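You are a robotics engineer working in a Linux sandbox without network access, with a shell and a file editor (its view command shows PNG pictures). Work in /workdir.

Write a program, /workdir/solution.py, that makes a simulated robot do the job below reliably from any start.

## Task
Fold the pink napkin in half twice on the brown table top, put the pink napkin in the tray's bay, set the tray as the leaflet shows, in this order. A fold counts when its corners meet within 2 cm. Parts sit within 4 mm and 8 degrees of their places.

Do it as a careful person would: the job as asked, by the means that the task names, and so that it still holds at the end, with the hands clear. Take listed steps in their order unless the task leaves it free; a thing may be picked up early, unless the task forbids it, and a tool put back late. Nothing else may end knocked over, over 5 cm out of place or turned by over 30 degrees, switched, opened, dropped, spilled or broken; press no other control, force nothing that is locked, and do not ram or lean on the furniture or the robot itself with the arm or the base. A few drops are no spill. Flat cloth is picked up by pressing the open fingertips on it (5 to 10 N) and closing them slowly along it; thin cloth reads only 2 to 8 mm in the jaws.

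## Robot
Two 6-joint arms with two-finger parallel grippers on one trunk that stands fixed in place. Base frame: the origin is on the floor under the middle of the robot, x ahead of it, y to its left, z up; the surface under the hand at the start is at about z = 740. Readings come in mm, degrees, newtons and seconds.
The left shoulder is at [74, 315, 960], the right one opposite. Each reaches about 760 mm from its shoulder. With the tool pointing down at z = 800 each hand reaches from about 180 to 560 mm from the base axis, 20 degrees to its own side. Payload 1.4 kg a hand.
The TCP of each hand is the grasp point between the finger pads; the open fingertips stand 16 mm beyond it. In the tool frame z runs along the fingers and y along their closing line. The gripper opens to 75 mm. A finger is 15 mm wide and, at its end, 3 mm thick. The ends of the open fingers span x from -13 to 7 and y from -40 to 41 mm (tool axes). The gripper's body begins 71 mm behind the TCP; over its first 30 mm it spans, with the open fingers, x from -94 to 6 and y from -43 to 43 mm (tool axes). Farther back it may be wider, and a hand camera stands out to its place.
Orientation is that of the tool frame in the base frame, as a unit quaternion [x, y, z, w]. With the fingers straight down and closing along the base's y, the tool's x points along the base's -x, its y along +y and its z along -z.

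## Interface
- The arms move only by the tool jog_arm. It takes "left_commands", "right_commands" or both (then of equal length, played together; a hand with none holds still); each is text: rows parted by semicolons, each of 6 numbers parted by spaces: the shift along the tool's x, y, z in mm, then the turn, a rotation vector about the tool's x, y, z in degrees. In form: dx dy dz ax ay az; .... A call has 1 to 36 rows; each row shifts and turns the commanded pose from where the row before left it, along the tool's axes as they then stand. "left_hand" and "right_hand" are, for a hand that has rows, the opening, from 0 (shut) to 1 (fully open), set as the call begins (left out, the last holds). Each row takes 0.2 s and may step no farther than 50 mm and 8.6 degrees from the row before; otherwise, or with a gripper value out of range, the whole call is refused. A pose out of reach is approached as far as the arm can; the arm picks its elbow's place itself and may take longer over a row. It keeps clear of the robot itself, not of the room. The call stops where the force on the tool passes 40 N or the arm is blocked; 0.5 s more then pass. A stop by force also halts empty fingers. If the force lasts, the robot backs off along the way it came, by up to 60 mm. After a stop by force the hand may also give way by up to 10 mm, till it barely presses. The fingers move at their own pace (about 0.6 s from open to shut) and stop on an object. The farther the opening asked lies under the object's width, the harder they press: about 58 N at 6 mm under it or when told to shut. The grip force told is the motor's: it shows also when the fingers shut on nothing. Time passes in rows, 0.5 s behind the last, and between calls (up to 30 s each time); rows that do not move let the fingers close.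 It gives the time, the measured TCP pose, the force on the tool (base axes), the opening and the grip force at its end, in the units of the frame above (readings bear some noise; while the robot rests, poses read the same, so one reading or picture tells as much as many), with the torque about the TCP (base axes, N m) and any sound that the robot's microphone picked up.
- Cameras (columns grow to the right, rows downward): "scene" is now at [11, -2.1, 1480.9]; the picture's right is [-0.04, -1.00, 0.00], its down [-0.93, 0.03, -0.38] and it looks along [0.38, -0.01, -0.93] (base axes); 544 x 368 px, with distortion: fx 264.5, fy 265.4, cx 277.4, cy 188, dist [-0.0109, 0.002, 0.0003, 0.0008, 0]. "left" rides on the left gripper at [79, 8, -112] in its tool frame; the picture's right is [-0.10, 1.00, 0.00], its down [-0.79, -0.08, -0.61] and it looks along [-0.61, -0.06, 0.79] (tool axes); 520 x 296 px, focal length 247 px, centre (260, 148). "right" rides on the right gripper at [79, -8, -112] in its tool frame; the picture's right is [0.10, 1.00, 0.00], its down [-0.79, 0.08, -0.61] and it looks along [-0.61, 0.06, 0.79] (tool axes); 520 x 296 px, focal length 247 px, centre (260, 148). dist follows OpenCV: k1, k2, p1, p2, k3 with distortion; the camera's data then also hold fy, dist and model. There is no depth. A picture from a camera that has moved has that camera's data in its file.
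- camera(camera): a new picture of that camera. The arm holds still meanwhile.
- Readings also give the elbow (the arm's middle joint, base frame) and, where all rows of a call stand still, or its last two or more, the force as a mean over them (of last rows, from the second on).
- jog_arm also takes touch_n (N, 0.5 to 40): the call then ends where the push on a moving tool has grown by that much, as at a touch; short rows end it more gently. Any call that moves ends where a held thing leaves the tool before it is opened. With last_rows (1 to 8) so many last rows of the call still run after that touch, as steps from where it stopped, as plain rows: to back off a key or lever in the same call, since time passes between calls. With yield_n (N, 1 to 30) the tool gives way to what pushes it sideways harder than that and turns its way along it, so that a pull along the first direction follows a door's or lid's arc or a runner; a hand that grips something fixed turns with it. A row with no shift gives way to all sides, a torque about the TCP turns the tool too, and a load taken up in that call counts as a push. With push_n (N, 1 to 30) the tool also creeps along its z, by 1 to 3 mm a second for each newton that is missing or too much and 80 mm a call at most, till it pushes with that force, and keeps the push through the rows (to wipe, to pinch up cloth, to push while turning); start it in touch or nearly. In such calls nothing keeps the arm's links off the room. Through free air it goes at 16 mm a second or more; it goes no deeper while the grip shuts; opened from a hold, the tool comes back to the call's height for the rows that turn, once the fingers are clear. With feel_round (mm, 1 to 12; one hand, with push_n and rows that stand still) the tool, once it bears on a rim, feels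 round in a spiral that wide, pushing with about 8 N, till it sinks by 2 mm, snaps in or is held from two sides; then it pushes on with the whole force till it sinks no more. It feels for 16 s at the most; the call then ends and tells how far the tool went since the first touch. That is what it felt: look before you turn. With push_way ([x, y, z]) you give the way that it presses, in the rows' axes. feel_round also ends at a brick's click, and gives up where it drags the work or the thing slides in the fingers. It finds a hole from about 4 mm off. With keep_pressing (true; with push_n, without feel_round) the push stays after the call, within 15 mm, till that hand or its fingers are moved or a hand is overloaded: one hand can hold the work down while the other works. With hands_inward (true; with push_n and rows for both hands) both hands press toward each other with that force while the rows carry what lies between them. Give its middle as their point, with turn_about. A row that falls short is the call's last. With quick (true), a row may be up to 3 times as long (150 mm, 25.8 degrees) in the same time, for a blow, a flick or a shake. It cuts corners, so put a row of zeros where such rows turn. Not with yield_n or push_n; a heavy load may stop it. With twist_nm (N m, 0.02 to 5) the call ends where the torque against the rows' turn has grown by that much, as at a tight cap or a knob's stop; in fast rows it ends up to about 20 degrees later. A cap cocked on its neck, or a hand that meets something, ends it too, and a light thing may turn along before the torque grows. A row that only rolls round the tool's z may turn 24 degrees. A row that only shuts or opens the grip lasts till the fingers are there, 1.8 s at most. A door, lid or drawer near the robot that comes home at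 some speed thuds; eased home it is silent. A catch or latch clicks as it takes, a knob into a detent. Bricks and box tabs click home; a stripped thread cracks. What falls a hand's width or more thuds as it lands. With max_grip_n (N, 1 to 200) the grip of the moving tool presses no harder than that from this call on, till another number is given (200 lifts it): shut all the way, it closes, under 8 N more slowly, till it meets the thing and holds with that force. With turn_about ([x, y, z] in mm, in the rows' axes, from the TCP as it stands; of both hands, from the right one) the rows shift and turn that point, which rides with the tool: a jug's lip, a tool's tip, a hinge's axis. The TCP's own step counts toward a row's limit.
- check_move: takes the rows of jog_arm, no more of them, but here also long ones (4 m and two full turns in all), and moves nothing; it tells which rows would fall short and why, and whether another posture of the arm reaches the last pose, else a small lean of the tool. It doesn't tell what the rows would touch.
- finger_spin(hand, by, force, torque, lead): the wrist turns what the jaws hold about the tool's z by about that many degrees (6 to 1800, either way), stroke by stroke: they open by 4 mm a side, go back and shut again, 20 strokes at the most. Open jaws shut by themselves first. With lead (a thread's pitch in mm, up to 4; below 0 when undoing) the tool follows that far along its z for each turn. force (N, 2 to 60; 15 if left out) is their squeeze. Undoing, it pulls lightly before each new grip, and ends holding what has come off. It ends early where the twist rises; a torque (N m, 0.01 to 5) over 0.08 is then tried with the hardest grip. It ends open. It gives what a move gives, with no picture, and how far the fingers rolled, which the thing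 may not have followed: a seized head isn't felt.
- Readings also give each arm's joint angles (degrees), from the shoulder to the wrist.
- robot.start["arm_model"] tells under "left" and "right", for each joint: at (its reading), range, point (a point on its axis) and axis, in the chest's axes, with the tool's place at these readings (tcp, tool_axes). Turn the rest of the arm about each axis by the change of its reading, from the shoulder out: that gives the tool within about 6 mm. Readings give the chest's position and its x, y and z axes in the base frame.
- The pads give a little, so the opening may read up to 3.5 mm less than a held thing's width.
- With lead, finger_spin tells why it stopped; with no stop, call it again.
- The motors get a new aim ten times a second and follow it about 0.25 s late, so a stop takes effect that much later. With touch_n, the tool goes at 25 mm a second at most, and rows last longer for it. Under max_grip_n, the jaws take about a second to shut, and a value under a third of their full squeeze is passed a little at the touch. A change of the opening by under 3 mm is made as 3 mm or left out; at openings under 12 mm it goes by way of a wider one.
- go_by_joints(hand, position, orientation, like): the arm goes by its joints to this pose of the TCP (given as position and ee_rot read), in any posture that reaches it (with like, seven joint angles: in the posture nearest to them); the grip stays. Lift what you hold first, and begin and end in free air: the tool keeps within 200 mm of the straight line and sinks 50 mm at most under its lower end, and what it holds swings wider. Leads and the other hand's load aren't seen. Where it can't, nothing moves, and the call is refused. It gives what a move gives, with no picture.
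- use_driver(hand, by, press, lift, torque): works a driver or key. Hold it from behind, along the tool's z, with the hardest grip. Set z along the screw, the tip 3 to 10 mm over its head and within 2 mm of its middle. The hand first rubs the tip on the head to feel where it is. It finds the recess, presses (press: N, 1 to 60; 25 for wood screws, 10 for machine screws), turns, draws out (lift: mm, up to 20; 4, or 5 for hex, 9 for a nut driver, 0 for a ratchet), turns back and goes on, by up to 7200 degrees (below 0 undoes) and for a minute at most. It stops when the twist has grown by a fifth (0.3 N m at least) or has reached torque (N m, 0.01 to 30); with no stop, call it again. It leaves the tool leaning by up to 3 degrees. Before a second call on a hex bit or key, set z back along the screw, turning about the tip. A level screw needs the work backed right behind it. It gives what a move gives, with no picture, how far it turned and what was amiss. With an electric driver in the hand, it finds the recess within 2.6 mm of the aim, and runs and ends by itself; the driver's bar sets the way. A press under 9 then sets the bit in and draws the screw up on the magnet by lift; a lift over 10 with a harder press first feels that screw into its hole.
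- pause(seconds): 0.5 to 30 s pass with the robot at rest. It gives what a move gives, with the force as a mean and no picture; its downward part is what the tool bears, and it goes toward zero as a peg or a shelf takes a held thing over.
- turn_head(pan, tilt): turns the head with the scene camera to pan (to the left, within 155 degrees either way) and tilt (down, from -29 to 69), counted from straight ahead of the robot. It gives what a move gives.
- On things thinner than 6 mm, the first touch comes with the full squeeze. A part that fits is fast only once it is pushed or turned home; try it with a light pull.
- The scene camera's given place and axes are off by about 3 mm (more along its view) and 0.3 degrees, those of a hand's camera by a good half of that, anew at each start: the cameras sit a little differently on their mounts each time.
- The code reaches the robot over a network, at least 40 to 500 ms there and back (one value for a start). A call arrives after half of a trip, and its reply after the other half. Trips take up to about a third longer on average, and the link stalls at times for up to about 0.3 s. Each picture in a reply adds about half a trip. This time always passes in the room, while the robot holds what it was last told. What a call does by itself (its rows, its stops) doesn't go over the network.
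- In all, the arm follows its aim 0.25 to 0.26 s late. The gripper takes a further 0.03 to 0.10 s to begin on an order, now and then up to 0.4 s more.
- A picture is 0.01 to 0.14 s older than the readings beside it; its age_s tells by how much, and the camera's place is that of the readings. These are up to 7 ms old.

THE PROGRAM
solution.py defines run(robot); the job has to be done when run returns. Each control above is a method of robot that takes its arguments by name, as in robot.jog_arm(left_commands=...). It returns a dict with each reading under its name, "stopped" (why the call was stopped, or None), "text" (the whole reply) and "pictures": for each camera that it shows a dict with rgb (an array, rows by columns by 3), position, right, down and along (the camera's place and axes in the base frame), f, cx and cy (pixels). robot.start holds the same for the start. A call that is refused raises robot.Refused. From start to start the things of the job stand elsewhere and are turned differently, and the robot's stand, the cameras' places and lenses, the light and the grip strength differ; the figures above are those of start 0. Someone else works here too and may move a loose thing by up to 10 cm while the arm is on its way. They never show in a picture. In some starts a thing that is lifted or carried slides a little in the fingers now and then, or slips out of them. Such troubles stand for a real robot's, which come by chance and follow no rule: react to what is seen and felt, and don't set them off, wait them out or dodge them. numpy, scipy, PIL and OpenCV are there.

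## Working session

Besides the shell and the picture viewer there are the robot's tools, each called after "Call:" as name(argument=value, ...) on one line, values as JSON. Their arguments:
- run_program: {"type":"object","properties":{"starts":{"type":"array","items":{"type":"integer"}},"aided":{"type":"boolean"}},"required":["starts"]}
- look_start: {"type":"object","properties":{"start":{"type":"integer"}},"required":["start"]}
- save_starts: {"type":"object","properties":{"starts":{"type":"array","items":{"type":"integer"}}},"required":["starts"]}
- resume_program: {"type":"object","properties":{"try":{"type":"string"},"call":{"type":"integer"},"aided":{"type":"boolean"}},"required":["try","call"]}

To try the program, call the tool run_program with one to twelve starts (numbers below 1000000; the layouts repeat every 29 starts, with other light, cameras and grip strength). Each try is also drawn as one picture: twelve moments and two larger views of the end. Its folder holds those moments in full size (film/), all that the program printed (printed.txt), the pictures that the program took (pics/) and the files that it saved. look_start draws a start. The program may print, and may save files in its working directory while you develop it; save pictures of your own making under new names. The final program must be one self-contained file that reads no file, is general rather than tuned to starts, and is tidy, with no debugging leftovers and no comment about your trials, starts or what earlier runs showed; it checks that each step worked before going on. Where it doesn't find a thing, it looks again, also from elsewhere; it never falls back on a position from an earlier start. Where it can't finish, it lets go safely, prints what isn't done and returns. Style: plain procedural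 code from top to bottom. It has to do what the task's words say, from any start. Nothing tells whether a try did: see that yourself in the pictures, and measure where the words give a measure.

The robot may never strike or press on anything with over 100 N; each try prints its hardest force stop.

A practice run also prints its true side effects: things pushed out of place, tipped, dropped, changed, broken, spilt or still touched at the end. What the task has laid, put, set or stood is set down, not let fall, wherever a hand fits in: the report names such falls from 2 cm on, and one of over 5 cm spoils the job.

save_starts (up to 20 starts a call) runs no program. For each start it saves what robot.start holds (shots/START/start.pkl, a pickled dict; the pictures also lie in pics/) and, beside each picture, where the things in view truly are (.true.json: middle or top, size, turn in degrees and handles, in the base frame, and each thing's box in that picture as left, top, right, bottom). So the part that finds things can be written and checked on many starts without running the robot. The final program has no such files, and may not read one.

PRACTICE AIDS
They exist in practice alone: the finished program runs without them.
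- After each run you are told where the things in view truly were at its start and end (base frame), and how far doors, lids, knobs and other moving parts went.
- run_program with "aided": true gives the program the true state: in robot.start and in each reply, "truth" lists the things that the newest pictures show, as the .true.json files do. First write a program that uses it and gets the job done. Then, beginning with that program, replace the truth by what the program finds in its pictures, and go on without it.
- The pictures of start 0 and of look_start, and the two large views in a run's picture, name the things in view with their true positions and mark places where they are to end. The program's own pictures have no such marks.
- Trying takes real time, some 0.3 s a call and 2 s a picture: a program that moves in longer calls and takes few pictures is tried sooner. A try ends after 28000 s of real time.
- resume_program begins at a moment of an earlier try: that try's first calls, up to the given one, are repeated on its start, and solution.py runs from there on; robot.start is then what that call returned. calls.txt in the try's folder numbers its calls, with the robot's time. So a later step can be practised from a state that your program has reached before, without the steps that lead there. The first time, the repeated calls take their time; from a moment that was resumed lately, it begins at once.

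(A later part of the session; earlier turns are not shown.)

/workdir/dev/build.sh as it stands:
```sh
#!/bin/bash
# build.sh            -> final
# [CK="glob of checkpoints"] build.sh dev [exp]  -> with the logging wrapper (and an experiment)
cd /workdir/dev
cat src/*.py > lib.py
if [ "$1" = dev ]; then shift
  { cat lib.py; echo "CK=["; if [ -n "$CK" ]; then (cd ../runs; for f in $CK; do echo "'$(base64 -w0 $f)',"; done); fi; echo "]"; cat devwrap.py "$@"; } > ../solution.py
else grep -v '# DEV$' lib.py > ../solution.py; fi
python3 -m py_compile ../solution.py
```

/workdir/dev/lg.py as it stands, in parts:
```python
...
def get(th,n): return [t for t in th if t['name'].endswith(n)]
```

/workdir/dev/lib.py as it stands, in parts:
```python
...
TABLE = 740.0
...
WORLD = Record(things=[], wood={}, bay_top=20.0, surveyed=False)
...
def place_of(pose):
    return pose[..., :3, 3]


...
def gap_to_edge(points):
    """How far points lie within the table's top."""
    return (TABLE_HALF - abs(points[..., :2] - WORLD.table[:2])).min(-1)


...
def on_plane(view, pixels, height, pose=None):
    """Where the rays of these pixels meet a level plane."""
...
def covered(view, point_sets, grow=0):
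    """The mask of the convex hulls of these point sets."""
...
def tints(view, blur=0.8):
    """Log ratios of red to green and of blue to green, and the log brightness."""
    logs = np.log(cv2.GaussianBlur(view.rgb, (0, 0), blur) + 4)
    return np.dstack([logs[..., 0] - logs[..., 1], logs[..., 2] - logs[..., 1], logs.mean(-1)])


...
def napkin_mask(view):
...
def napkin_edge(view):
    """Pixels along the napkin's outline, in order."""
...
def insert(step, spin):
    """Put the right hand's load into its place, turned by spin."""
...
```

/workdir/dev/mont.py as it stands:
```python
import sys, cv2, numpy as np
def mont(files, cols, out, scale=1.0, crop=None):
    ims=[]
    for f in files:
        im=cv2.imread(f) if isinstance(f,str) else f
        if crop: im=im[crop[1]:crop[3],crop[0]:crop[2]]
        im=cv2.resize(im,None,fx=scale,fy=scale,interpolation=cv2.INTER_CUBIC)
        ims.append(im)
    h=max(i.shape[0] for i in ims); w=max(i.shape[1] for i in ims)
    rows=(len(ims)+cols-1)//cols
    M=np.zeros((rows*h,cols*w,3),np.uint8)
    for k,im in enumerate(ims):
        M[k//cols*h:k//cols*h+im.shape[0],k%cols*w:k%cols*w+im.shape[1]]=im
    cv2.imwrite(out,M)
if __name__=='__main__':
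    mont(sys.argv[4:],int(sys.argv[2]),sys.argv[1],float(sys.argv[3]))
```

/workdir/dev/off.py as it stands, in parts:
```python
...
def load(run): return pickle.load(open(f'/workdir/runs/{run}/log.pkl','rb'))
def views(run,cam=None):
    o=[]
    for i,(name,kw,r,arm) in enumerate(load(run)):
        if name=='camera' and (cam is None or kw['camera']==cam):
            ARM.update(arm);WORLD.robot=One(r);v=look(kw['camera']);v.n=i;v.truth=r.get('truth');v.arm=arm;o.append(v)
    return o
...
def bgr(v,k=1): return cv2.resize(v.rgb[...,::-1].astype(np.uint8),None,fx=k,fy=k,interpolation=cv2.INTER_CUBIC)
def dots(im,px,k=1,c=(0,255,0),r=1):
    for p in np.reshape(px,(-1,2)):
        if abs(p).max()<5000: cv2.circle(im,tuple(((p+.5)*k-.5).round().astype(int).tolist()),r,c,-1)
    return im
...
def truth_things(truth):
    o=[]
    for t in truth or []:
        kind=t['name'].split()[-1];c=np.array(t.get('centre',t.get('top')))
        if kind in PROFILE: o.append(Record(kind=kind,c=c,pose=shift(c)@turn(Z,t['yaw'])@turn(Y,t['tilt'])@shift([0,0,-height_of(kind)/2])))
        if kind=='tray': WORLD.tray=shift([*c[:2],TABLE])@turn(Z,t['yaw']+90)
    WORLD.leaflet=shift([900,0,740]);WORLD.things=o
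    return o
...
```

```bash
cd /workdir/runs; d=$(ls -d */ | tail -1); echo $d; cat $d/dbg.txt | cut -c1-220; ls $d/pics | grep png | tail -22 | tr '\n' ' '
```

```text
067_start116/
#129 t328 strip [367.1 -28.2  -2.5] size 151.7 322.2 c [159 327 154   8 149  -1 157 319]
#133 t338 still 102 0.1
#139 t349 crease c0 [540 292 742] c3 [-3 -8 -1] c1 [ -15 -317    0] c2-c1 [ -6 -11   0] top 26.0 [1.7, 16.2]
#147 t372 corner c0 [539 290 742] c3 [-3 -8 -1] c1 [ -17 -307   24] c2-c1 [-7 -6  3] top 34.0 [1.7, 2.0]
#149 t378 end [139.4 137.8] guess 199.2 c [ 134  204  151 -102  144 -107  132  196] holds [21.5 32.4] [123.   24.2]
#153 t385 hover c0 [515 157 742] x [  0  -6 -13  -3] y [  0 -48 -54  -8] z [ 0 63 70 -1] MAX 89.4 top 72.0 [2.0, 2.0]
#157 t388 landed c0 [515 157 742] x [  0  -6 -13  -3] y [  0 -28 -34  -8] z [ 0 32 40 -1] MAX 54.1 top 42.0 [2.0, 2.0]
#157 t388 tips [-32.8 -26.5  11.7] [-138.6  -31.3   26.3] [476.8 125.1 767.8 -11.1 161.6  26.3] [41.9 78.7 27.8 49.6 85.5 35. ]
#157 t388 CHECKPOINT L
#160 t391 opened c0 [515 156 742] x [  0 -15 -10  -3] y [  0 -16 -15  -8] z [ 0 29 30 -1] MAX 36.4 top 42.0 [2.0, 24.1]
#163 t393 rise c0 [515 156 742] x [  0 -31 -16  -3] y [ 0 12  5 -8] z [ 0 -1  0 -1] MAX 34.4 top 42.0 [2.0, 24.1]
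#166 t395 rise c0 [515 156 742] x [  0 -31 -16  -3] y [ 0 12  5 -8] z [ 0 -1  0 -1] MAX 34.4 top 42.0 [2.0, 24.1]
#169 t398 rise c0 [515 156 742] x [  0 -31 -16  -3] y [ 0 12  5 -8] z [ 0 -1  0 -1] MAX 34.4 top 42.0 [2.0, 24.1]
#172 t399 rise c0 [515 156 742] x [  0 -31 -16  -3] y [ 0 12  5 -8] z [ 0 -1  0 -1] MAX 34.4 top 42.0 [2.0, 24.1]
#174 t405 CHECKPOINT 3
#174 t405 NAP3 c0 [515 156 742] x [  0 -29 -13  -3] y [ 0 13  5 -8] z [ 0 -1  0 -1] MAX 33.4 top 29.0 [13.9, 24.1]
160_scene.png 164_scene.png 182_scene.png 184_right.png 185_left.png 186_scene.png 188_right.png 189_left.png 190_scene.png 192_right.png 193_left.png 195_right.png 196_left.png 198_right.png 199_left.png 201_right.png 202_left.png 204_right.png 205_left.png 208_scene.png 
```

```bash
cd /workdir/runs/067_start116/pics; python3 /workdir/dev/mont.py /tmp/m.png 3 1.0 184_right.png 188_right.png 192_right.png 185_left.png 189_left.png 193_left.png 195_right.png 204_right.png 205_left.png; python3 - <<'E'
import sys; sys.path.insert(0,'/workdir/dev')
from mont import mont
mont(['182_scene.png','186_scene.png','190_scene.png','208_scene.png'],2,'/tmp/m2.png',3.0,(130,100,380,260))
E
```

```text
(no output)
```

View /tmp/m.png

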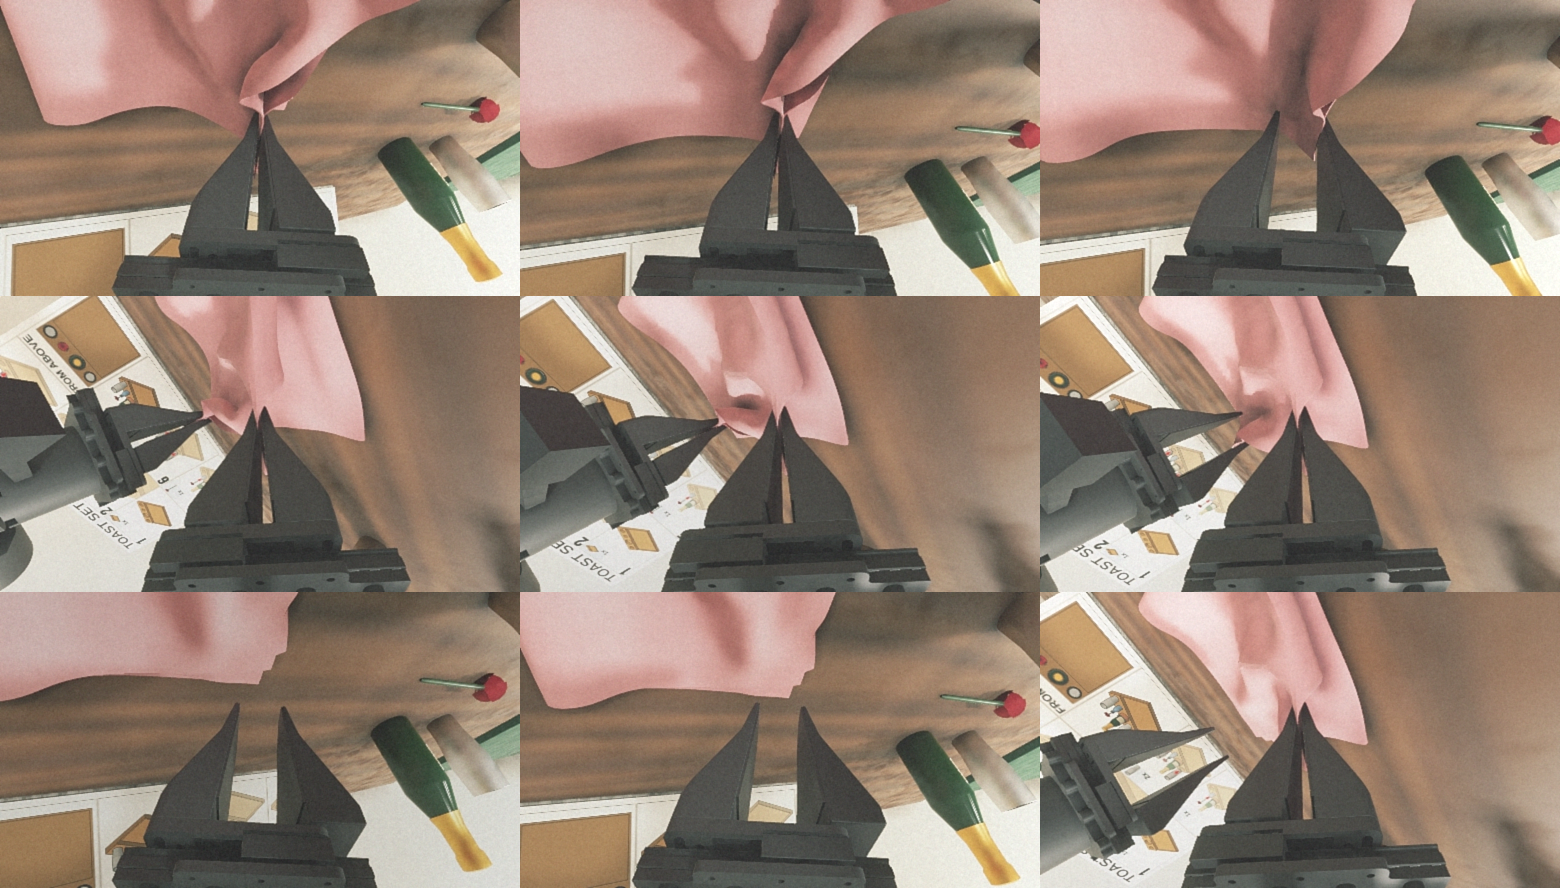

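View /tmp/m2.png

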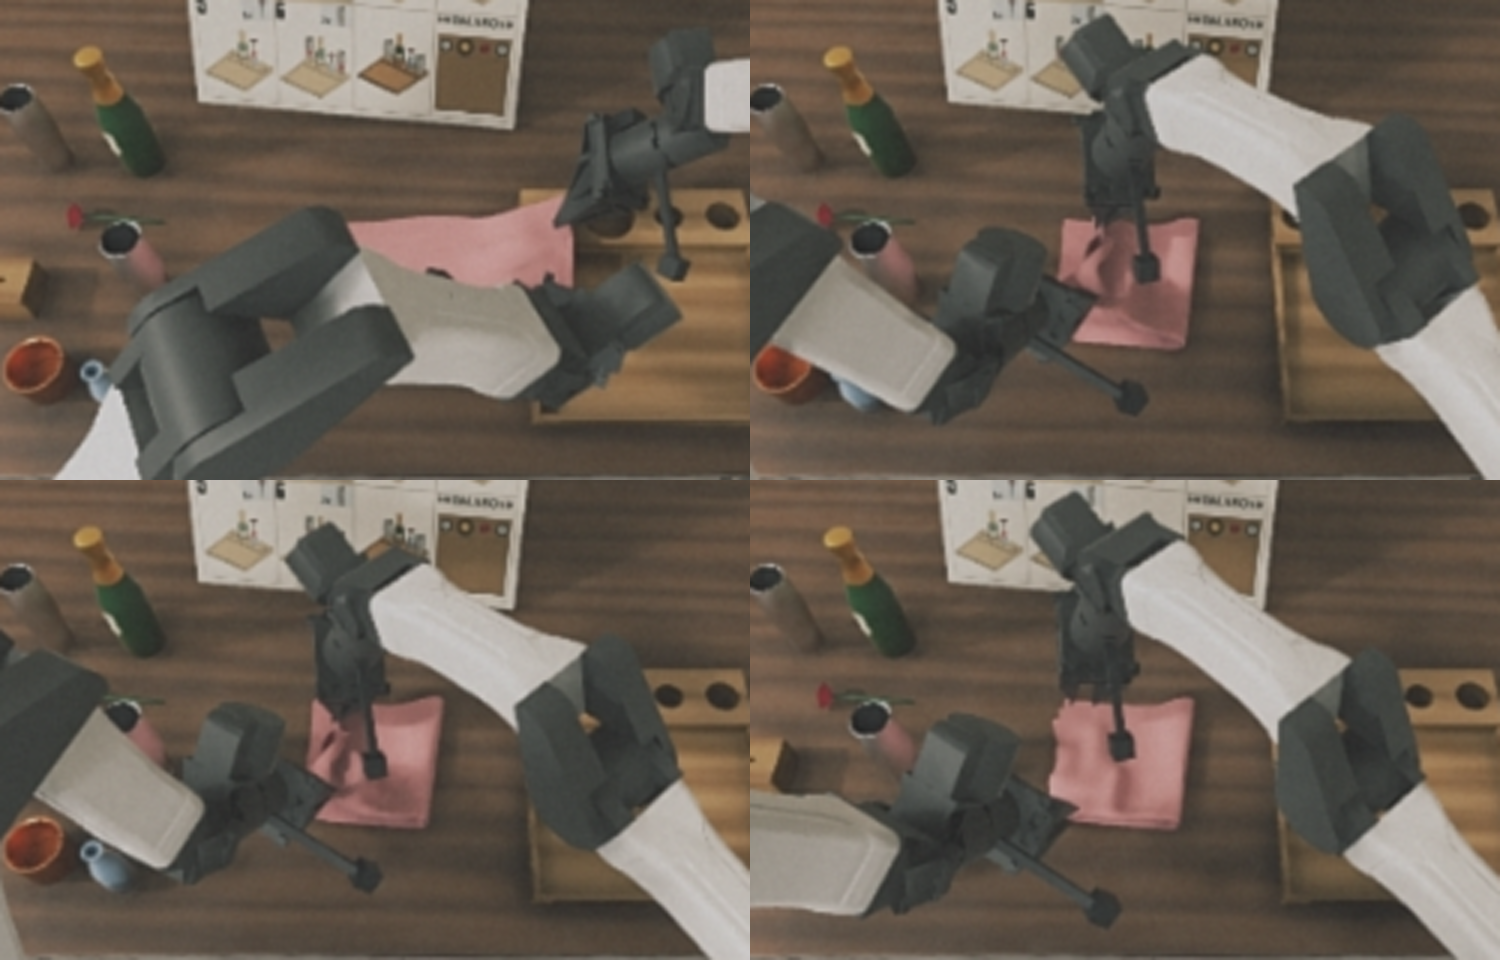

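```bash
cd /workdir/runs; for s in 117 142 121 123; do echo == $s; grep -E "line|lay|pinched|hang|laid|NAP[12]|MISHAP|still" 066_start$s/dbg.txt | cut -c1-170 | head -24; done; for s in 126 144; do echo == $s; grep -vE "  lags" 066_start$s/dbg.txt | cut -c1-200 | head -24; done
```

```text
== 117
#104 t223 line [281.6   3.1  -4. ] 316.9
#104 t223 lay [520.   -5.7  -4. ] [0 0] 0 -301.0
#113 t243 still 183 3.6
#120 t259 pinched c0 [265 168 741] c3 [273 -21   0] c1 [ -26 -320    0] c2-c1 [281 -24   1] top 29.0 [1.8, 2.2]
#122 t268 hang c0 [250 175 971] c3 [  -4   -5 -221] c1 [ -25 -310    3] c2-c1 [  -1  -12 -225] top 282.0 [1.8, 2.2]
#123 t275 laid c0 [508 160 741] c3 [-221   17    1] c1 [ -36 -319    1] c2-c1 [-220   15   -1] top 28.0 [1.8, 2.3]
#125 t279 NAP1 c0 [502 158 741] c3 [-216   19    1] c1 [ -30 -318    1] c2-c1 [-220   16   -1] top 16.0 [15.8, 16.4]
#131 t292 MISHAP an edge of the napkin is not to be seen
#134 t292 MISHAP an edge of the napkin is not to be seen
#145 t316 MISHAP an edge of the napkin is not to be seen
#148 t316 MISHAP an edge of the napkin is not to be seen
#159 t369 line [433.2  -4.4  -5.6] 321.3 depth 267.6
#159 t369 lay [382.6  24.7  -0. ] [0 0] 30 180.4
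#164 t413 still 237 7.3
#171 t430 pinched c0 [482 160 742] c3 [-174   14    0] c1 [ -25 -318    0] c2-c1 [-183   11   -1] top 32.0 [2.2, 2.3]
#172 t436 hang c0 [564 199 763] c3 [-15  -6  -1] c1 [   2 -319  -11] c2-c1 [-17  -8  -4] top 172.0 [2.2, 2.3]
#173 t443 laid c0 [524 191 741] c3 [-32  -7   0] c1 [  -1 -316    0] c2-c1 [-30  -7   0] top 20.0 [2.2, 2.3]
#175 t448 NAP2 c0 [523 191 741] c3 [-31  -7   0] c1 [   0 -317    0] c2-c1 [-30  -6   0] top 15.0 [16.0, 16.4]
#186 t474 still 154 14.6
#186 t474 MISHAP the napkin has been moved
#196 t498 still 155 13.8
#196 t498 MISHAP the napkin has been moved
#217 t578 still 158 14.7
#217 t578 MISHAP the napkin has been moved
== 142
#74 t175 line [359.5 -45.9  -1.1] 316.3
#74 t175 lay [520.  -48.9  -1.1] [0 0] 0 -301.0
#83 t197 still 140 0.2
#90 t212 pinched c0 [337 114 741] c3 [274  -4   0] c1 [  -6 -322    0] c2-c1 [282  -6   2] top 28.0 [2.0, 2.0]
#92 t221 hang c0 [245 113 972] c3 [  12  -11 -225] c1 [ -15 -313    0] c2-c1 [  25  -12 -222] top 281.0 [2.0, 1.7]
#93 t229 laid c0 [503 113 742] c3 [-222   -3   -1] c1 [ -13 -322    0] c2-c1 [-213   -5   -1] top 26.0 [2.0, 2.0]
#95 t233 NAP1 c0 [496 110 742] c3 [-215    0   -1] c1 [  -5 -319    0] c2-c1 [-215   -5   -1] top 16.0 [16.0, 16.0]
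#101 t248 line [440.5 -54.5  -0.6] 317.7 depth 269.1
#101 t248 lay [380.2 -29.9  -0.6] [0 0] 30 220.0
#107 t265 still 203 0.1
#114 t284 pinched c0 [477 112 743] c3 [-175   -3   -2] c1 [   4 -319   -1] c2-c1 [-181   -8   -1] top 28.0 [2.2, 2.2]
#115 t290 hang c0 [621 134 757] c3 [-17  -6  -2] c1 [   3 -319   -1] c2-c1 [-35  -8  -5] top 168.0 [2.2, 2.2]
#116 t297 laid c0 [525 132 749] c3 [-30  -9  -8] c1 [  -1 -314   -7] c2-c1 [ 0 -8  0] top 20.0 [2.2, 2.2]
#118 t302 NAP2 c0 [525 133 750] c3 [-30 -10  -9] c1 [  -1 -315   -8] c2-c1 [ 0 -8  0] top 20.0 [16.2, 16.2]
#129 t331 still 178 1.8
#161 t415 still 93 0.5
== 121
#102 t238 line [276.2 -55.9   2.2] 317.2
#102 t238 lay [520.1 -54.5   2.2] [0 0] 0 -301.0
#108 t256 still 178 0.3
#115 t275 pinched c0 [246 104 741] c3 [274  11   0] c1 [  13 -320    0] c2-c1 [280   9   2] top 28.0 [2.2, 2.2]
#117 t284 hang c0 [218  91 969] c3 [  29  -19 -219] c1 [  22 -313    2] c2-c1 [   6   -3 -223] top 280.0 [2.2, 2.2]
#118 t292 laid c0 [485 107 741] c3 [-220  -16    0] c1 [  11 -321    1] c2-c1 [-218  -18   -1] top 26.0 [2.2, 2.2]
#120 t297 NAP1 c0 [481 105 741] c3 [-216  -14    0] c1 [  14 -319    1] c2-c1 [-217  -18   -1] top 16.0 [16.3, 16.3]
#126 t311 line [433.4 -64.9   2.5] 321.0 depth 268.1
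#126 t311 lay [399.  -42.4   2.5] [0 0] 30 220.0
#135 t333 still 193 0.3
#142 t352 pinched c0 [463 104 741] c3 [-176  -13    0] c1 [  22 -319    1] c2-c1 [-183  -17   -1] top 23.0 [2.2, 2.2]
#143 t358 hang c0 [625 137 763] c3 [-9 -6 -3] c1 [  19 -317   -9] c2-c1 [-13 -10  -2] top 173.0 [2.2, 2.2]
#144 t366 laid c0 [538 130 741] c3 [-12 -30   0] c1 [  15 -320    2] c2-c1 [-3 -7  0] top 17.0 [2.2, 2.2]
#146 t371 NAP2 c0 [539 130 741] c3 [-13 -30   0] c1 [  14 -320    2] c2-c1 [-3 -7  0] top 13.0 [16.3, 16.3]
#155 t396 still 166 2.8
#188 t483 still 97 0.3
== 123
#127 t269 line [388.1 105.1   1. ] 315.7
#127 t269 lay [541.  107.7   0. ] [0 0] 0 -301.0
#134 t286 still 134 0.4
#141 t303 pinched c0 [359 266 741] c3 [276   9   0] c1 [  10 -321    0] c2-c1 [281   7   2] top 26.0 [2.2, 2.2]
#143 t312 hang c0 [270 267 958] c3 [  10   14 -194] c1 [ -21 -313   11] c2-c1 [  20    6 -225] top 277.0 [2.2, 2.2]
#144 t320 laid c0 [516 267 742] c3 [-188   21   -1] c1 [  -4 -321   -1] c2-c1 [-218   20    0] top 28.0 [2.2, 2.4]
#146 t324 NAP1 c0 [512 262 742] c3 [-184   26   -1] c1 [  -1 -316    0] c2-c1 [-217   20   -1] top 16.0 [16.3, 16.3]
#152 t337 MISHAP an edge of the napkin is not to be seen
#155 t337 MISHAP an edge of the napkin is not to be seen
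#166 t363 MISHAP an edge of the napkin is not to be seen
#169 t363 MISHAP an edge of the napkin is not to be seen
#180 t416 MISHAP an edge of the napkin is not to be seen
== 126
#5 t6 fittings [634. -88. 740.] leaf [ 708. -206.  -12.] 0.77 tray [ 448.9 -419.2   -0.2] 0.19 313
#20 t40 cal left 7 [ -1.2  -0.2   0.5  -1.6  -1.    1.8 -14.    4.9  -1.1  -2.8   4.    2.7] miss 0.42
#23 t50 survey lost
#31 t67 7 bo 46/46 6 | sl 56/39 !!11 | va 60/46 3 | bl 66/0 !!11 | fl 77/36 !!14 | fl 72/49 3 | ro_ 49/56 !!13
#46 t103 cal right 7 [ 0.1 -0.5  1.1 -0.5  0.1  0.3 -0.7  5.5 -0.3 -2.2 -0.3 -0.8] miss 0.44
#46 t103 CHECKPOINT 0
#49 t110 plan left flute h60 p60 w69 680,63 to 557,388 room 34
#52 t119 confirm 0.70 [-0.8 10.3  1.9]
#56 t127 gripped 45.2 of 45.0
#61 t140   load 0.94 1 [5.2 2.7 0.9] tilt [-3.  -0.9]
#73 t155 left flute 0.78 2,2,-2 true 10,-13,0 t0
#76 t159 plan left vase h42 p35 w56 483,112 to 611,285 room 27
#78 t169 confirm 0.87 [ 2.   4.7 -2. ]
#85 t180 gripped 29.3 of 32.0
#89 t189   load 0.70 1 [1.6 1.9 0.9] tilt [-1.9 -1. ]
#104 t206 left vase 0.90 5,-1,-3 true 7,-15,0 t0
#108 t212 line [357.1 -85.8  -1.3] 318.2
#108 t212 CROWDED 30
#110 t212 line [357.1 -86.1  -1.3] 317.9
#110 t212 CROWDED 55
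#111 t212 plan left sleeve h39 p48 w75 691,181 to 444,431 room 34
#113 t230 confirm 0.95 [ 7.4  5.2 -2. ]
#120 t241 gripped 59.7 of 60.6
#132 t261   load 0.76 1 [-2.9  0.7  3.2] tilt [ 0.5 -0.9]
== 144
#5 t8 fittings [694.  60. 740.] leaf [832. -78.   9.] 0.72 tray [ 509.9 -271.1   -0.3] 0.19 301
#20 t38 cal left 7 [-0.3 -0.7  0.4 -2.7 -0.6  2.4 -4.8  7.  -3.3  0.7 -1.9 -4. ] miss 0.51
#23 t47 survey lost
#31 t64 7 bo 65/56 !!11 | sl 68/51 7 | va 71/70 8 | bl 72/0 !!10 | fl 77/61 !!9 | fl 67/74 7 | ro_ 54/70 !!11
```

```bash
cd /workdir/runs; ls 066_start117/pics | grep scene.png | tr '\n' ' '; echo; ls 066_start123/pics | grep scene.png | tr '\n' ' '; echo; ls 066_start126/pics | grep scene.png | tr '\n' ' '; echo;  ls 066_start144/pics | grep .png | tr '\n' ' '; sed -n 1,200p ../dev/off.py | head -60
```

```text
000_scene.png 006_scene.png 007_scene.png 030_scene.png 041_scene.png 063_scene.png 095_scene.png 124_scene.png 125_scene.png 135_scene.png 155_scene.png 156_scene.png 157_scene.png 158_scene.png 159_scene.png 160_scene.png 170_scene.png 171_scene.png 172_scene.png 173_scene.png 174_scene.png 175_scene.png 185_scene.png 186_scene.png 191_scene.png 209_scene.png 215_scene.png 221_scene.png 222_scene.png 225_scene.png 231_scene.png 240_scene.png 246_scene.png 252_scene.png 253_scene.png 256_scene.png 262_scene.png 271_scene.png 273_scene.png 
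000_scene.png 006_scene.png 007_scene.png 029_scene.png 040_scene.png 062_scene.png 091_scene.png 121_scene.png 151_scene.png 152_scene.png 160_scene.png 180_scene.png 181_scene.png 182_scene.png 183_scene.png 184_scene.png 185_scene.png 195_scene.png 196_scene.png 197_scene.png 198_scene.png 199_scene.png 200_scene.png 210_scene.png 211_scene.png 
000_scene.png 006_scene.png 007_scene.png 029_scene.png 040_scene.png 061_scene.png 093_scene.png 128_scene.png 129_scene.png 130_scene.png 131_scene.png 132_scene.png 169_scene.png 170_scene.png 171_scene.png 172_scene.png 173_scene.png 174_scene.png 175_scene.png 176_scene.png 177_scene.png 178_scene.png 188_scene.png 189_scene.png 190_scene.png 191_scene.png 192_scene.png 193_scene.png 194_scene.png 195_scene.png 196_scene.png 197_scene.png 198_scene.png 199_scene.png 200_scene.png 201_scene.png 211_scene.png 212_scene.png 213_scene.png 214_scene.png 215_scene.png 216_scene.png 
000_left.png 000_right.png 000_scene.png 006_scene.png 007_scene.png 009_left.png 012_left.png 014_left.png 017_left.png 020_left.png 022_left.png 025_left.png 029_scene.png 032_left.png 034_left.png 037_left.png 041_scene.png 043_right.png 046_right.png 048_right.png 051_right.png 053_right.png 056_right.png 058_right.png 062_scene.png 064_right.png 067_right.png 069_right.png 071_right.png 074_right.png 076_right.png 079_right.png 082_scene.png 084_right.png 086_right.png 089_right.png 091_right.png 094_right.png 096_right.png 098_right.png import sys; sys.path.insert(0,'/workdir/dev')
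import lib as L, numpy as np, pickle, cv2, json, copy, time
from lib import *
from mont import mont
from lg import shot, get
np.set_printoptions(precision=1,suppress=True,linewidth=170)
L.dbg=lambda *a: print(*[('%.1f'%x if isinstance(x,float) else x) for x in a])
class One:
    def __init__(s,r): s.r=r
    def camera(s,camera): return s.r
def load(run): return pickle.load(open(f'/workdir/runs/{run}/log.pkl','rb'))
def views(run,cam=None):
    o=[]
    for i,(name,kw,r,arm) in enumerate(load(run)):
        if name=='camera' and (cam is None or kw['camera']==cam):
            ARM.update(arm);WORLD.robot=One(r);v=look(kw['camera']);v.n=i;v.truth=r.get('truth');v.arm=arm;o.append(v)
    return o
def shotview(s,cam='scene'):
    d,th=shot(s);start_arms(d);WORLD.robot=One(d);return look(cam),th
def bgr(v,k=1): return cv2.resize(v.rgb[...,::-1].astype(np.uint8),None,fx=k,fy=k,interpolation=cv2.INTER_CUBIC)
def dots(im,px,k=1,c=(0,255,0),r=1):
    for p in np.reshape(px,(-1,2)):
        if abs(p).max()<5000: cv2.circle(im,tuple(((p+.5)*k-.5).round().astype(int).tolist()),r,c,-1)
    return im
def world_from_shot(s):
    "truth world of a saved start; hands parked"
    d,th=shot(s);start_arms(d)
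    for h in SIDE: ARM[h].joints=joints_for(h,parking_pose(h))
    WORLD.things=[];nap=None
    for t in th:
        kind=t['name'].split()[-1];c=np.array(t.get('centre',t.get('top')))
        if kind in PROFILE: WORLD.things.append(Record(kind=kind,seat=None,shown=0,pose=shift(c)@turn(Z,t['yaw'])@turn(Y,t['tilt'])@shift([0,0,-height_of(kind)/2])))
        if kind=='tray': WORLD.tray=shift([*c[:2],TABLE])@turn(Z,t['yaw']+90)
        if kind=='napkin': nap=np.array(t['own_corners'])
    lf=[t for t in th if t['name']=='leaflet']
    WORLD.leaflet=shift([*lf[0]['centre'][:2],TABLE])@turn(Z,lf[0]['yaw']+90)@shift([-96,0,0]) if lf else shift([nap[:,0].max()+25,nap[:,1].mean(),TABLE])
    WORLD.table=place_of(WORLD.tray)+[190,325,0]
    return nap
def truth_things(truth):
    o=[]
    for t in truth or []:
        kind=t['name'].split()[-1];c=np.array(t.get('centre',t.get('top')))
        if kind in PROFILE: o.append(Record(kind=kind,c=c,pose=shift(c)@turn(Z,t['yaw'])@turn(Y,t['tilt'])@shift([0,0,-height_of(kind)/2])))
        if kind=='tray': WORLD.tray=shift([*c[:2],TABLE])@turn(Z,t['yaw']+90)
    WORLD.leaflet=shift([900,0,740]);WORLD.things=o
    return o
def draw(v,t,pose,k=2,im=None,c=(0,255,0)):
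    im=bgr(v,k) if im is None else im
    p,n,m=seen_outline(v,t,pose)
    return dots(im,project(v,carried(pose,p)),k,c,1) if len(p) else im
def crop(im,v,t,pose,k,size=420):
    c=project(v,carried(pose,np.array([[0,0,height_of(t.kind)/2]])))[0]*k
    return cv2.getRectSubPix(im,(size,size),tuple(c.astype(float)))
```

```bash
cd /workdir/dev; ./build.sh >/dev/null; cat > /tmp/a.py <<'E'
from off import *
import json
ims=[]
for run,idx in (('066_start117',[11,12]),('066_start117',[25,26]),('066_start123',[11]),('066_start126',[10]),('066_start144',[2,4])):
    vs=views(run,'scene')
    for i in idx:
        v=vs[min(i,len(vs)-1)]
        ims.append(dots(bgr(v,3),napkin_edge(v),3)[250:850,380:1200]);cv2.putText(ims[-1],'%s %d'%(run,v.n),(5,25),0,0.8,(255,255,255),2)
mont(ims,3,'/tmp/m.png',0.65)
E
PYTHONPATH=. python3 /tmp/a.py
```

```text
Traceback (most recent call last):
  File "/tmp/a.py", line 1, in <module>
    from off import *
  File "/workdir/dev/off.py", line 2, in <module>
    import lib as L, numpy as np, pickle, cv2, json, copy, time
  File "/workdir/dev/lib.py", line 8, in <module>
    import cv2
ModuleNotFoundError: No module named 'cv2'
```

View /tmp/m.png

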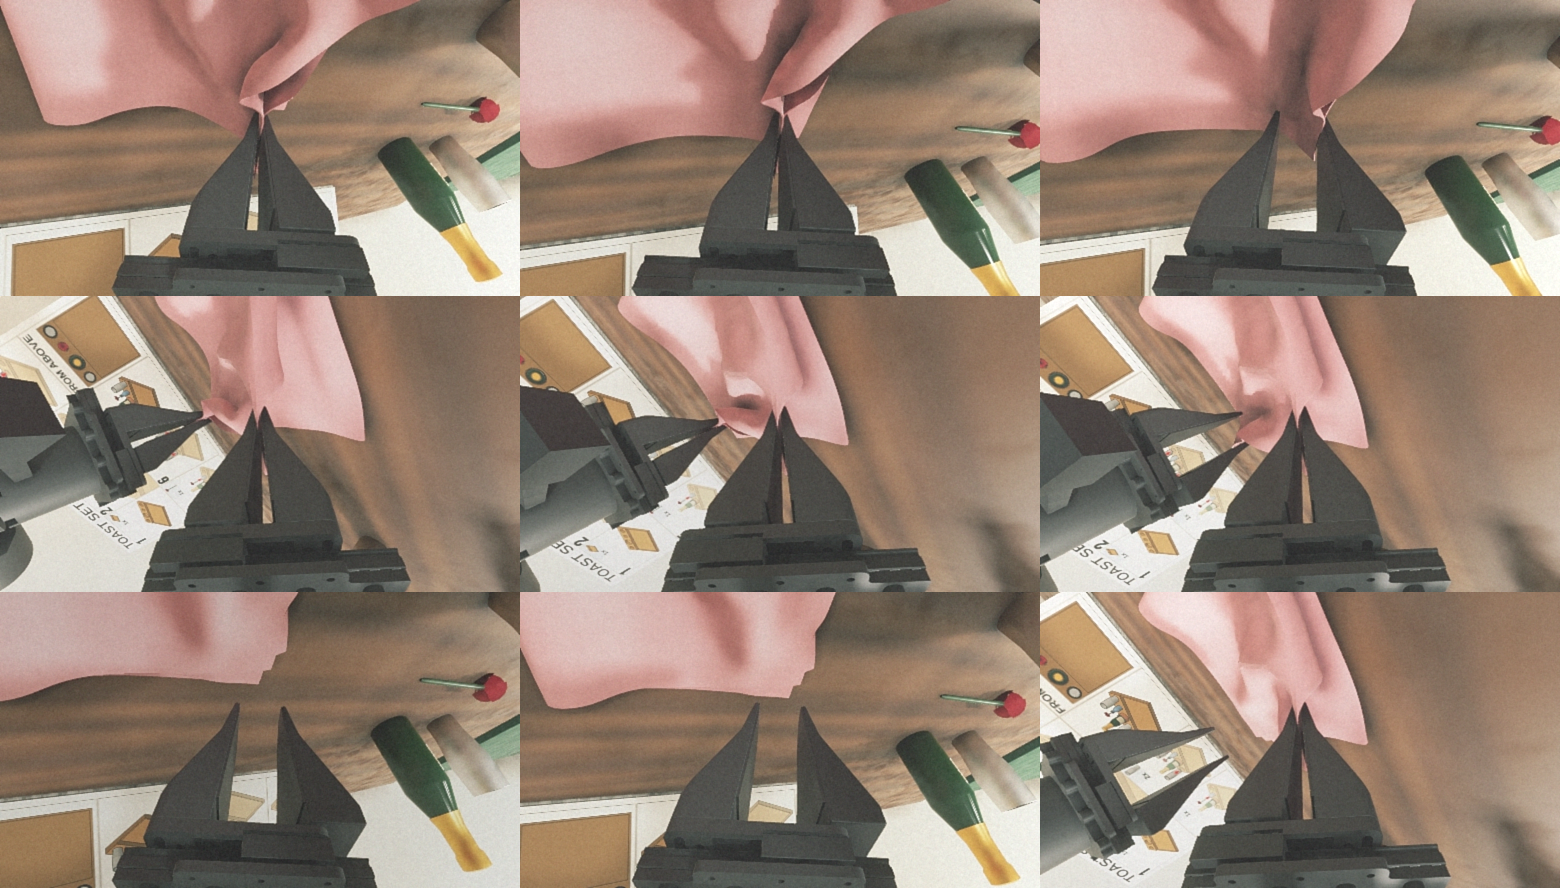

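```bash
cd /workdir/dev; cp /tmp/a.py a.py; python3 a.py && echo ok
```

```text
ok
```

View /tmp/m.png

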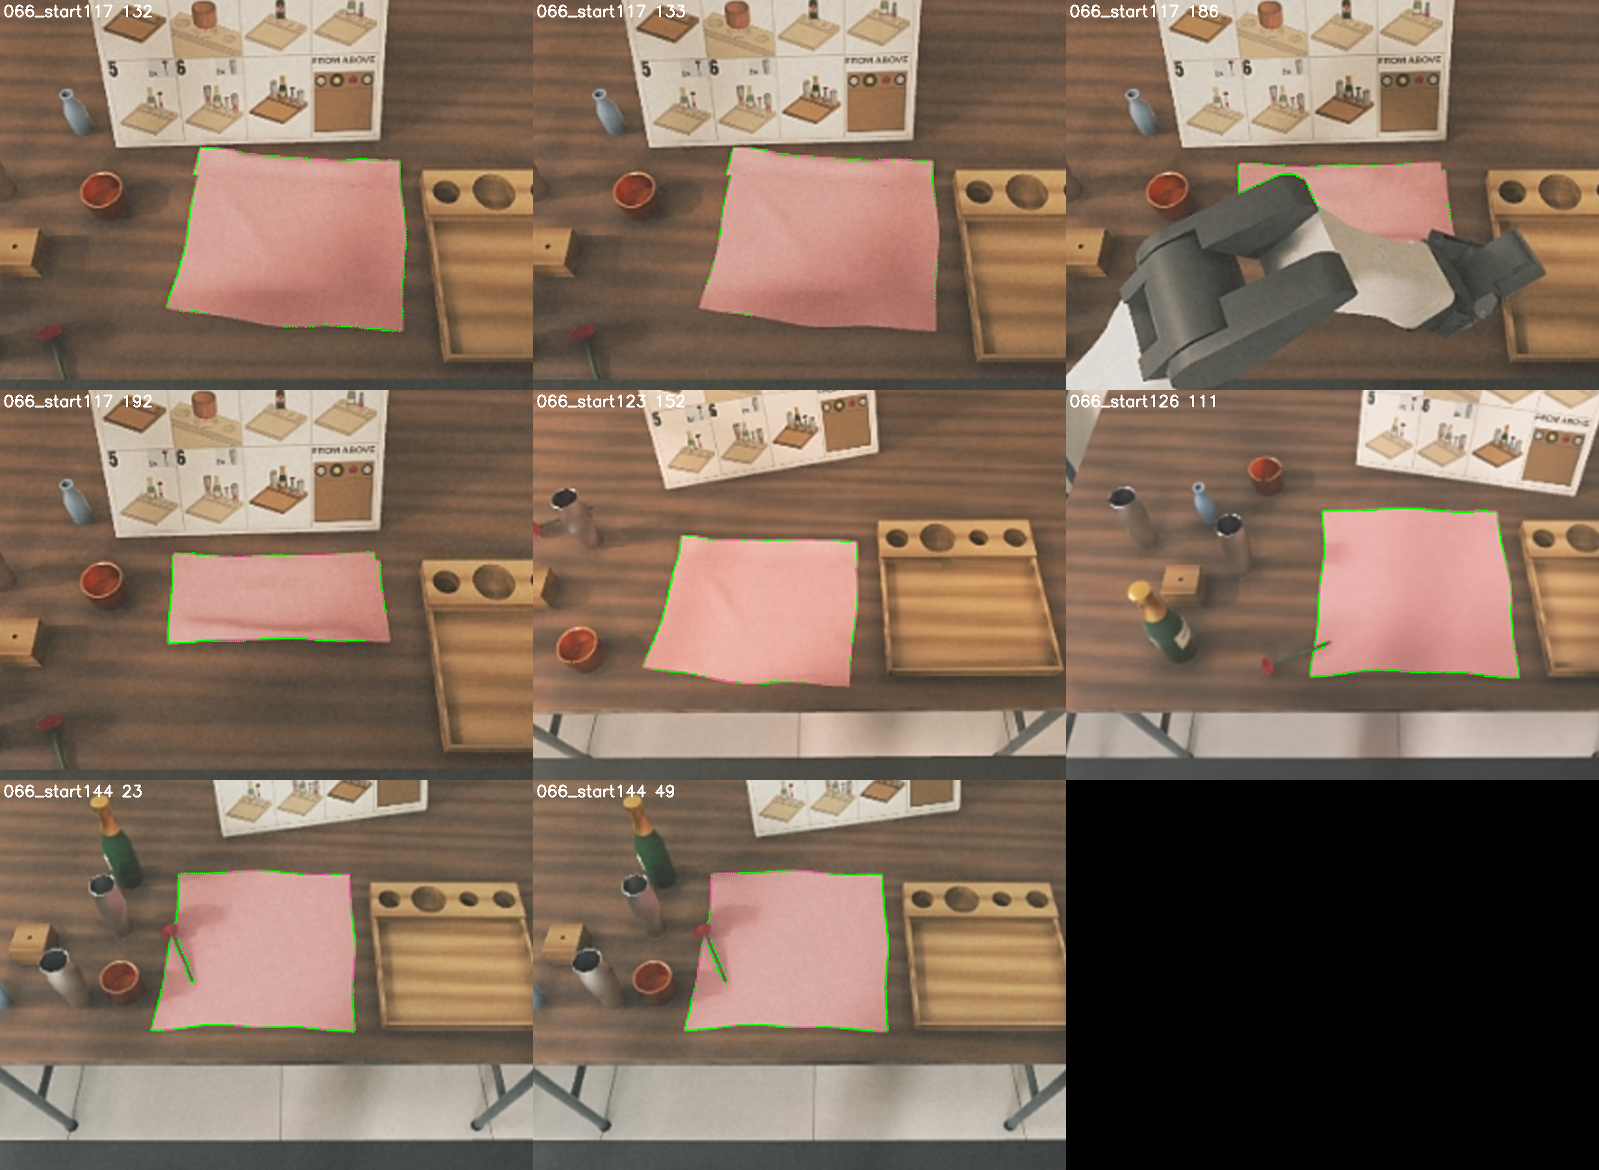

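```bash
cd /workdir/dev; cat > a.py <<'E'
from off import *
ims=[]
v=views('066_start117','scene')[12];t=tints(v)
for p in ((300,240),(310,245),(280,240),(250,180),(300,262),(320,240)): print(p,np.round(t[p[1],p[0]]*100))
ims.append(napkin_mask(v).astype(np.uint8)[...,None]*np.uint8([255,0,0])//2+bgr(v)//2)
v=views('066_start123','scene')[11]
ims.append(napkin_mask(v).astype(np.uint8)[...,None]*np.uint8([255,0,0])//2+bgr(v)//2)
for v in views('066_start144','right')[:4]:
    ims.append(dots(bgr(v),napkin_edge(v)));t=tints(v);m=napkin_mask(v);print(m.sum(),len(napkin_edge(v)),np.round(100*t[148,260]),np.round(100*t[100,260]),np.round(100*t[20,20]))
mont(ims,3,'/tmp/m.png',1)
E
python3 a.py
```

```text
(300, 240) [ 42.  -9. 489.]
(310, 245) [ 42.  -9. 491.]
(280, 240) [ 43. -10. 485.]
(250, 180) [ 28.  -7. 517.]
(300, 262) [ 21. -21. 452.]
(320, 240) [ 42. -11. 487.]
0 0 [ 36. -14. 527.] [ 24. -11. 536.] [ 32. -46. 509.]
0 0 [ 35. -14. 528.] [ 34. -13. 529.] [ 29. -28. 471.]
0 0 [ 27. -13. 533.] [ 23. -11. 537.] [ 30. -45. 512.]
0 0 [ 22. -14. 537.] [ 13. -11. 543.] [ 23. -31. 460.]
```

View /tmp/m.png

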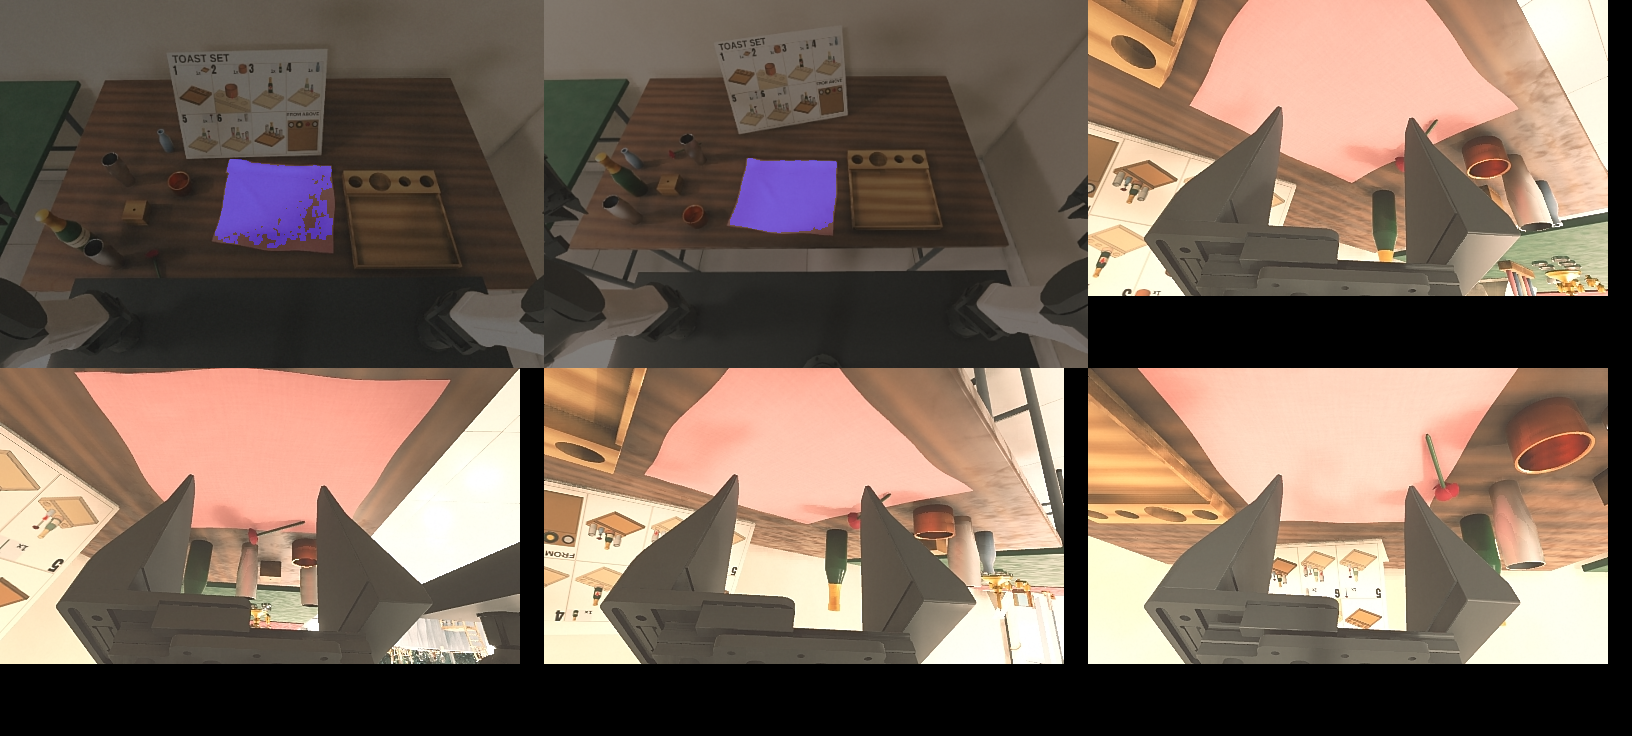

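```bash
cd /workdir/dev; cat > a.py <<'E'
from off import *
import glob,os
rows=[];keep=[]
runs=[os.path.basename(d) for d in sorted(glob.glob('../runs/066_*')+glob.glob('../runs/065_*')+glob.glob('../runs/064_*')+glob.glob('../runs/063_*'))]
seen=set()
def one(tag,v,nap,tray):
    WORLD.table=place_of(tray)+[190,325,0]
    t=tints(v);h,w=t.shape[:2];px=np.dstack(np.meshgrid(np.arange(w),np.arange(h))).astype(float)
    P=on_plane(v,px,TABLE);c=nap.mean(0)
    d=abs(P[...,:2]-c[:2]).max(-1);m=15 if v.camera=='scene' else 45
    ok=~v.hidden
    n=ok&(d<160-m);wood=ok&(d>170+m)&(gap_to_edge(P)>m)&(abs(P[...,:2]-tray[:2,3]).max(-1)>150+m)&(P[...,0]<c[0]+170)
    if v.camera=='scene': g=covered(v,[np.array(list(product((60,140),(-150,150),(872,))),float)])
    else: g=cv2.erode(v.hidden.astype(np.uint8),np.ones((21,21)))>0
    if n.sum()<300 or wood.sum()<300: return
    rows.append((tag,v.camera,np.median(t[g],0),np.median(t[wood],0),t[n][::7],t[wood][::7]))
for r in runs:
    s=r.split('start')[1]
    if s in seen or not os.path.exists(f'../runs/{r}/log.pkl'): continue
    L_=load(r);th=L_[0][2].get('truth')
    if not th or not any(t['name'].endswith('napkin') for t in th): continue
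    seen.add(s)
    nap=np.array([t for t in th if t['name'].endswith('napkin')][0]['own_corners']);truth_things(th);tray=WORLD.tray.copy()
    if norm(nap[0]-nap[2])<400: continue
    vs=[v for v in views(r) if v.n<50]
    for cam in ('scene','left','right'):
        for v in [v for v in vs if v.camera==cam][:3]: one(s,v,nap,tray)
pickle.dump(rows,open('/tmp/col.pkl','wb'))
print(len(rows),len(seen))
for cam in ('scene','left','right'):
    R=[r for r in rows if r[1]==cam]
    g=np.array([r[2] for r in R]);w=np.array([r[3] for r in R]);n=np.array([np.median(r[4],0) for r in R])
    for name,a in (('grey',g),('wood',w),('nap',n),('wood-grey',w-g),('nap-grey',n-g),('nap-wood',n-w)):
        print(cam,name,np.round(100*a.min(0)),np.round(100*np.median(a,0)),np.round(100*a.max(0)))
E
python3 a.py
```

```text
171 19
scene grey [-15.  -8. 410.] [ -4.  -3. 430.] [  2.   3. 469.]
scene wood [  8. -23. 450.] [ 19. -18. 464.] [ 26. -11. 501.]
scene nap [  8.  -9. 501.] [ 31.  -5. 518.] [ 41.   4. 551.]
scene wood-grey [ 19. -16.  26.] [ 24. -15.  34.] [ 26. -13.  42.]
scene nap-grey [18. -3. 76.] [33. -1. 89.] [41.  1. 95.]
scene nap-wood [-5. 11. 40.] [ 9. 14. 54.] [21. 15. 61.]
left grey [-11.  -9. 417.] [ -2.  -5. 450.] [  3.  -1. 482.]
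left wood [-34. -27. 440.] [ 19. -18. 475.] [ 28.  -2. 507.]
left nap [  6. -10. 505.] [ 21.  -4. 530.] [ 34.   1. 546.]
left wood-grey [-29. -24. -21.] [ 22. -13.  23.] [27.  0. 63.]
left nap-grey [13. -1. 55.] [24.  2. 78.] [33.  3. 96.]
left nap-wood [-10.   1.  23.] [ 2. 14. 55.] [48. 26. 88.]
right grey [ -7. -14. 421.] [ -1.  -7. 437.] [  9.  -2. 458.]
right wood [  3. -20. 468.] [ 13. -12. 492.] [ 24.  -6. 528.]
right nap [ 14. -13. 510.] [ 25.  -5. 526.] [ 35.   1. 540.]
right wood-grey [  7. -16.  21.] [13. -5. 53.] [26.  1. 92.]
right nap-grey [15. -2. 61.] [26.  2. 88.] [ 36.   4. 102.]
right nap-wood [ -0.   0. -17.] [14.  7. 34.] [25. 18. 61.]
```

```bash
cd /workdir/dev; cat > a.py <<'E'
from off import *
rows=pickle.load(open('/tmp/col.pkl','rb'))
def old(t,g): r,b=t[:,0],t[:,1];return (r+b>.11)&(b>-.1)&(r>.1)&(r<.6)
def mk(s,bb,br):
    def f(t,g): r,b,l=(t-g).T;return (r+b>s)&(b>bb)&(r>.07)&(r<.62)&(l>br)
    return f
for name,f in [('old',old)]+[((s,bb,br),mk(s,bb,br)) for s in (.1,.13,.16) for bb in (-.065,-.08) for br in (0,.3)]:
    o=[]
    for cam in ('scene','left','right'):
        R=[r for r in rows if r[1]==cam]
        n=np.array([f(r[4],r[2]).mean() for r in R]);w=np.array([f(r[5],r[2]).mean() for r in R])
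        o+=[np.round(100*np.percentile(n,[0,10,50])),np.round(100*np.percentile(w,[50,90,100]))]
    print(name,*o)
E
python3 a.py
```

```text
old [ 44.  88. 100.] [0. 1. 2.] [  2.  62. 100.] [ 0. 10. 46.] [  0.  87. 100.] [ 2.  8. 22.]
(0.1, -0.065, 0) [ 99.  99. 100.] [1. 1. 2.] [ 68.  99. 100.] [ 1. 18. 63.] [ 99. 100. 100.] [10. 24. 47.]
(0.1, -0.065, 0.3) [ 99.  99. 100.] [0. 1. 1.] [ 68.  99. 100.] [ 1. 15. 62.] [ 98. 100. 100.] [ 9. 23. 46.]
(0.1, -0.08, 0) [ 99. 100. 100.] [1. 1. 2.] [ 69. 100. 100.] [ 1. 20. 68.] [ 99. 100. 100.] [12. 27. 48.]
(0.1, -0.08, 0.3) [ 99. 100. 100.] [1. 1. 1.] [ 69. 100. 100.] [ 1. 16. 62.] [ 98. 100. 100.] [10. 25. 47.]
(0.13, -0.065, 0) [ 99.  99. 100.] [0. 1. 2.] [ 68.  99. 100.] [ 1. 14. 56.] [ 98. 100. 100.] [ 5. 14. 25.]
(0.13, -0.065, 0.3) [ 99.  99. 100.] [0. 1. 1.] [ 68.  99. 100.] [ 0. 13. 51.] [ 98. 100. 100.] [ 5. 14. 25.]
(0.13, -0.08, 0) [ 99. 100. 100.] [1. 1. 2.] [ 69.  99. 100.] [ 1. 16. 61.] [ 98. 100. 100.] [ 6. 15. 26.]
(0.13, -0.08, 0.3) [ 99. 100. 100.] [0. 1. 1.] [ 69.  99. 100.] [ 0. 14. 51.] [ 98. 100. 100.] [ 5. 14. 25.]
(0.16, -0.065, 0) [ 82.  99. 100.] [0. 1. 2.] [ 49.  93. 100.] [ 1. 13. 49.] [ 85. 100. 100.] [ 3. 11. 23.]
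(0.16, -0.065, 0.3) [ 82.  99. 100.] [0. 1. 1.] [ 49.  93. 100.] [ 0. 12. 46.] [ 85. 100. 100.] [ 3. 10. 23.]
(0.16, -0.08, 0) [ 82.  99. 100.] [1. 1. 2.] [ 49.  93. 100.] [ 1. 15. 53.] [ 85. 100. 100.] [ 4. 11. 24.]
(0.16, -0.08, 0.3) [ 82.  99. 100.] [0. 1. 1.] [ 49.  93. 100.] [ 0. 12. 47.] [ 85. 100. 100.] [ 4. 10. 24.]
```

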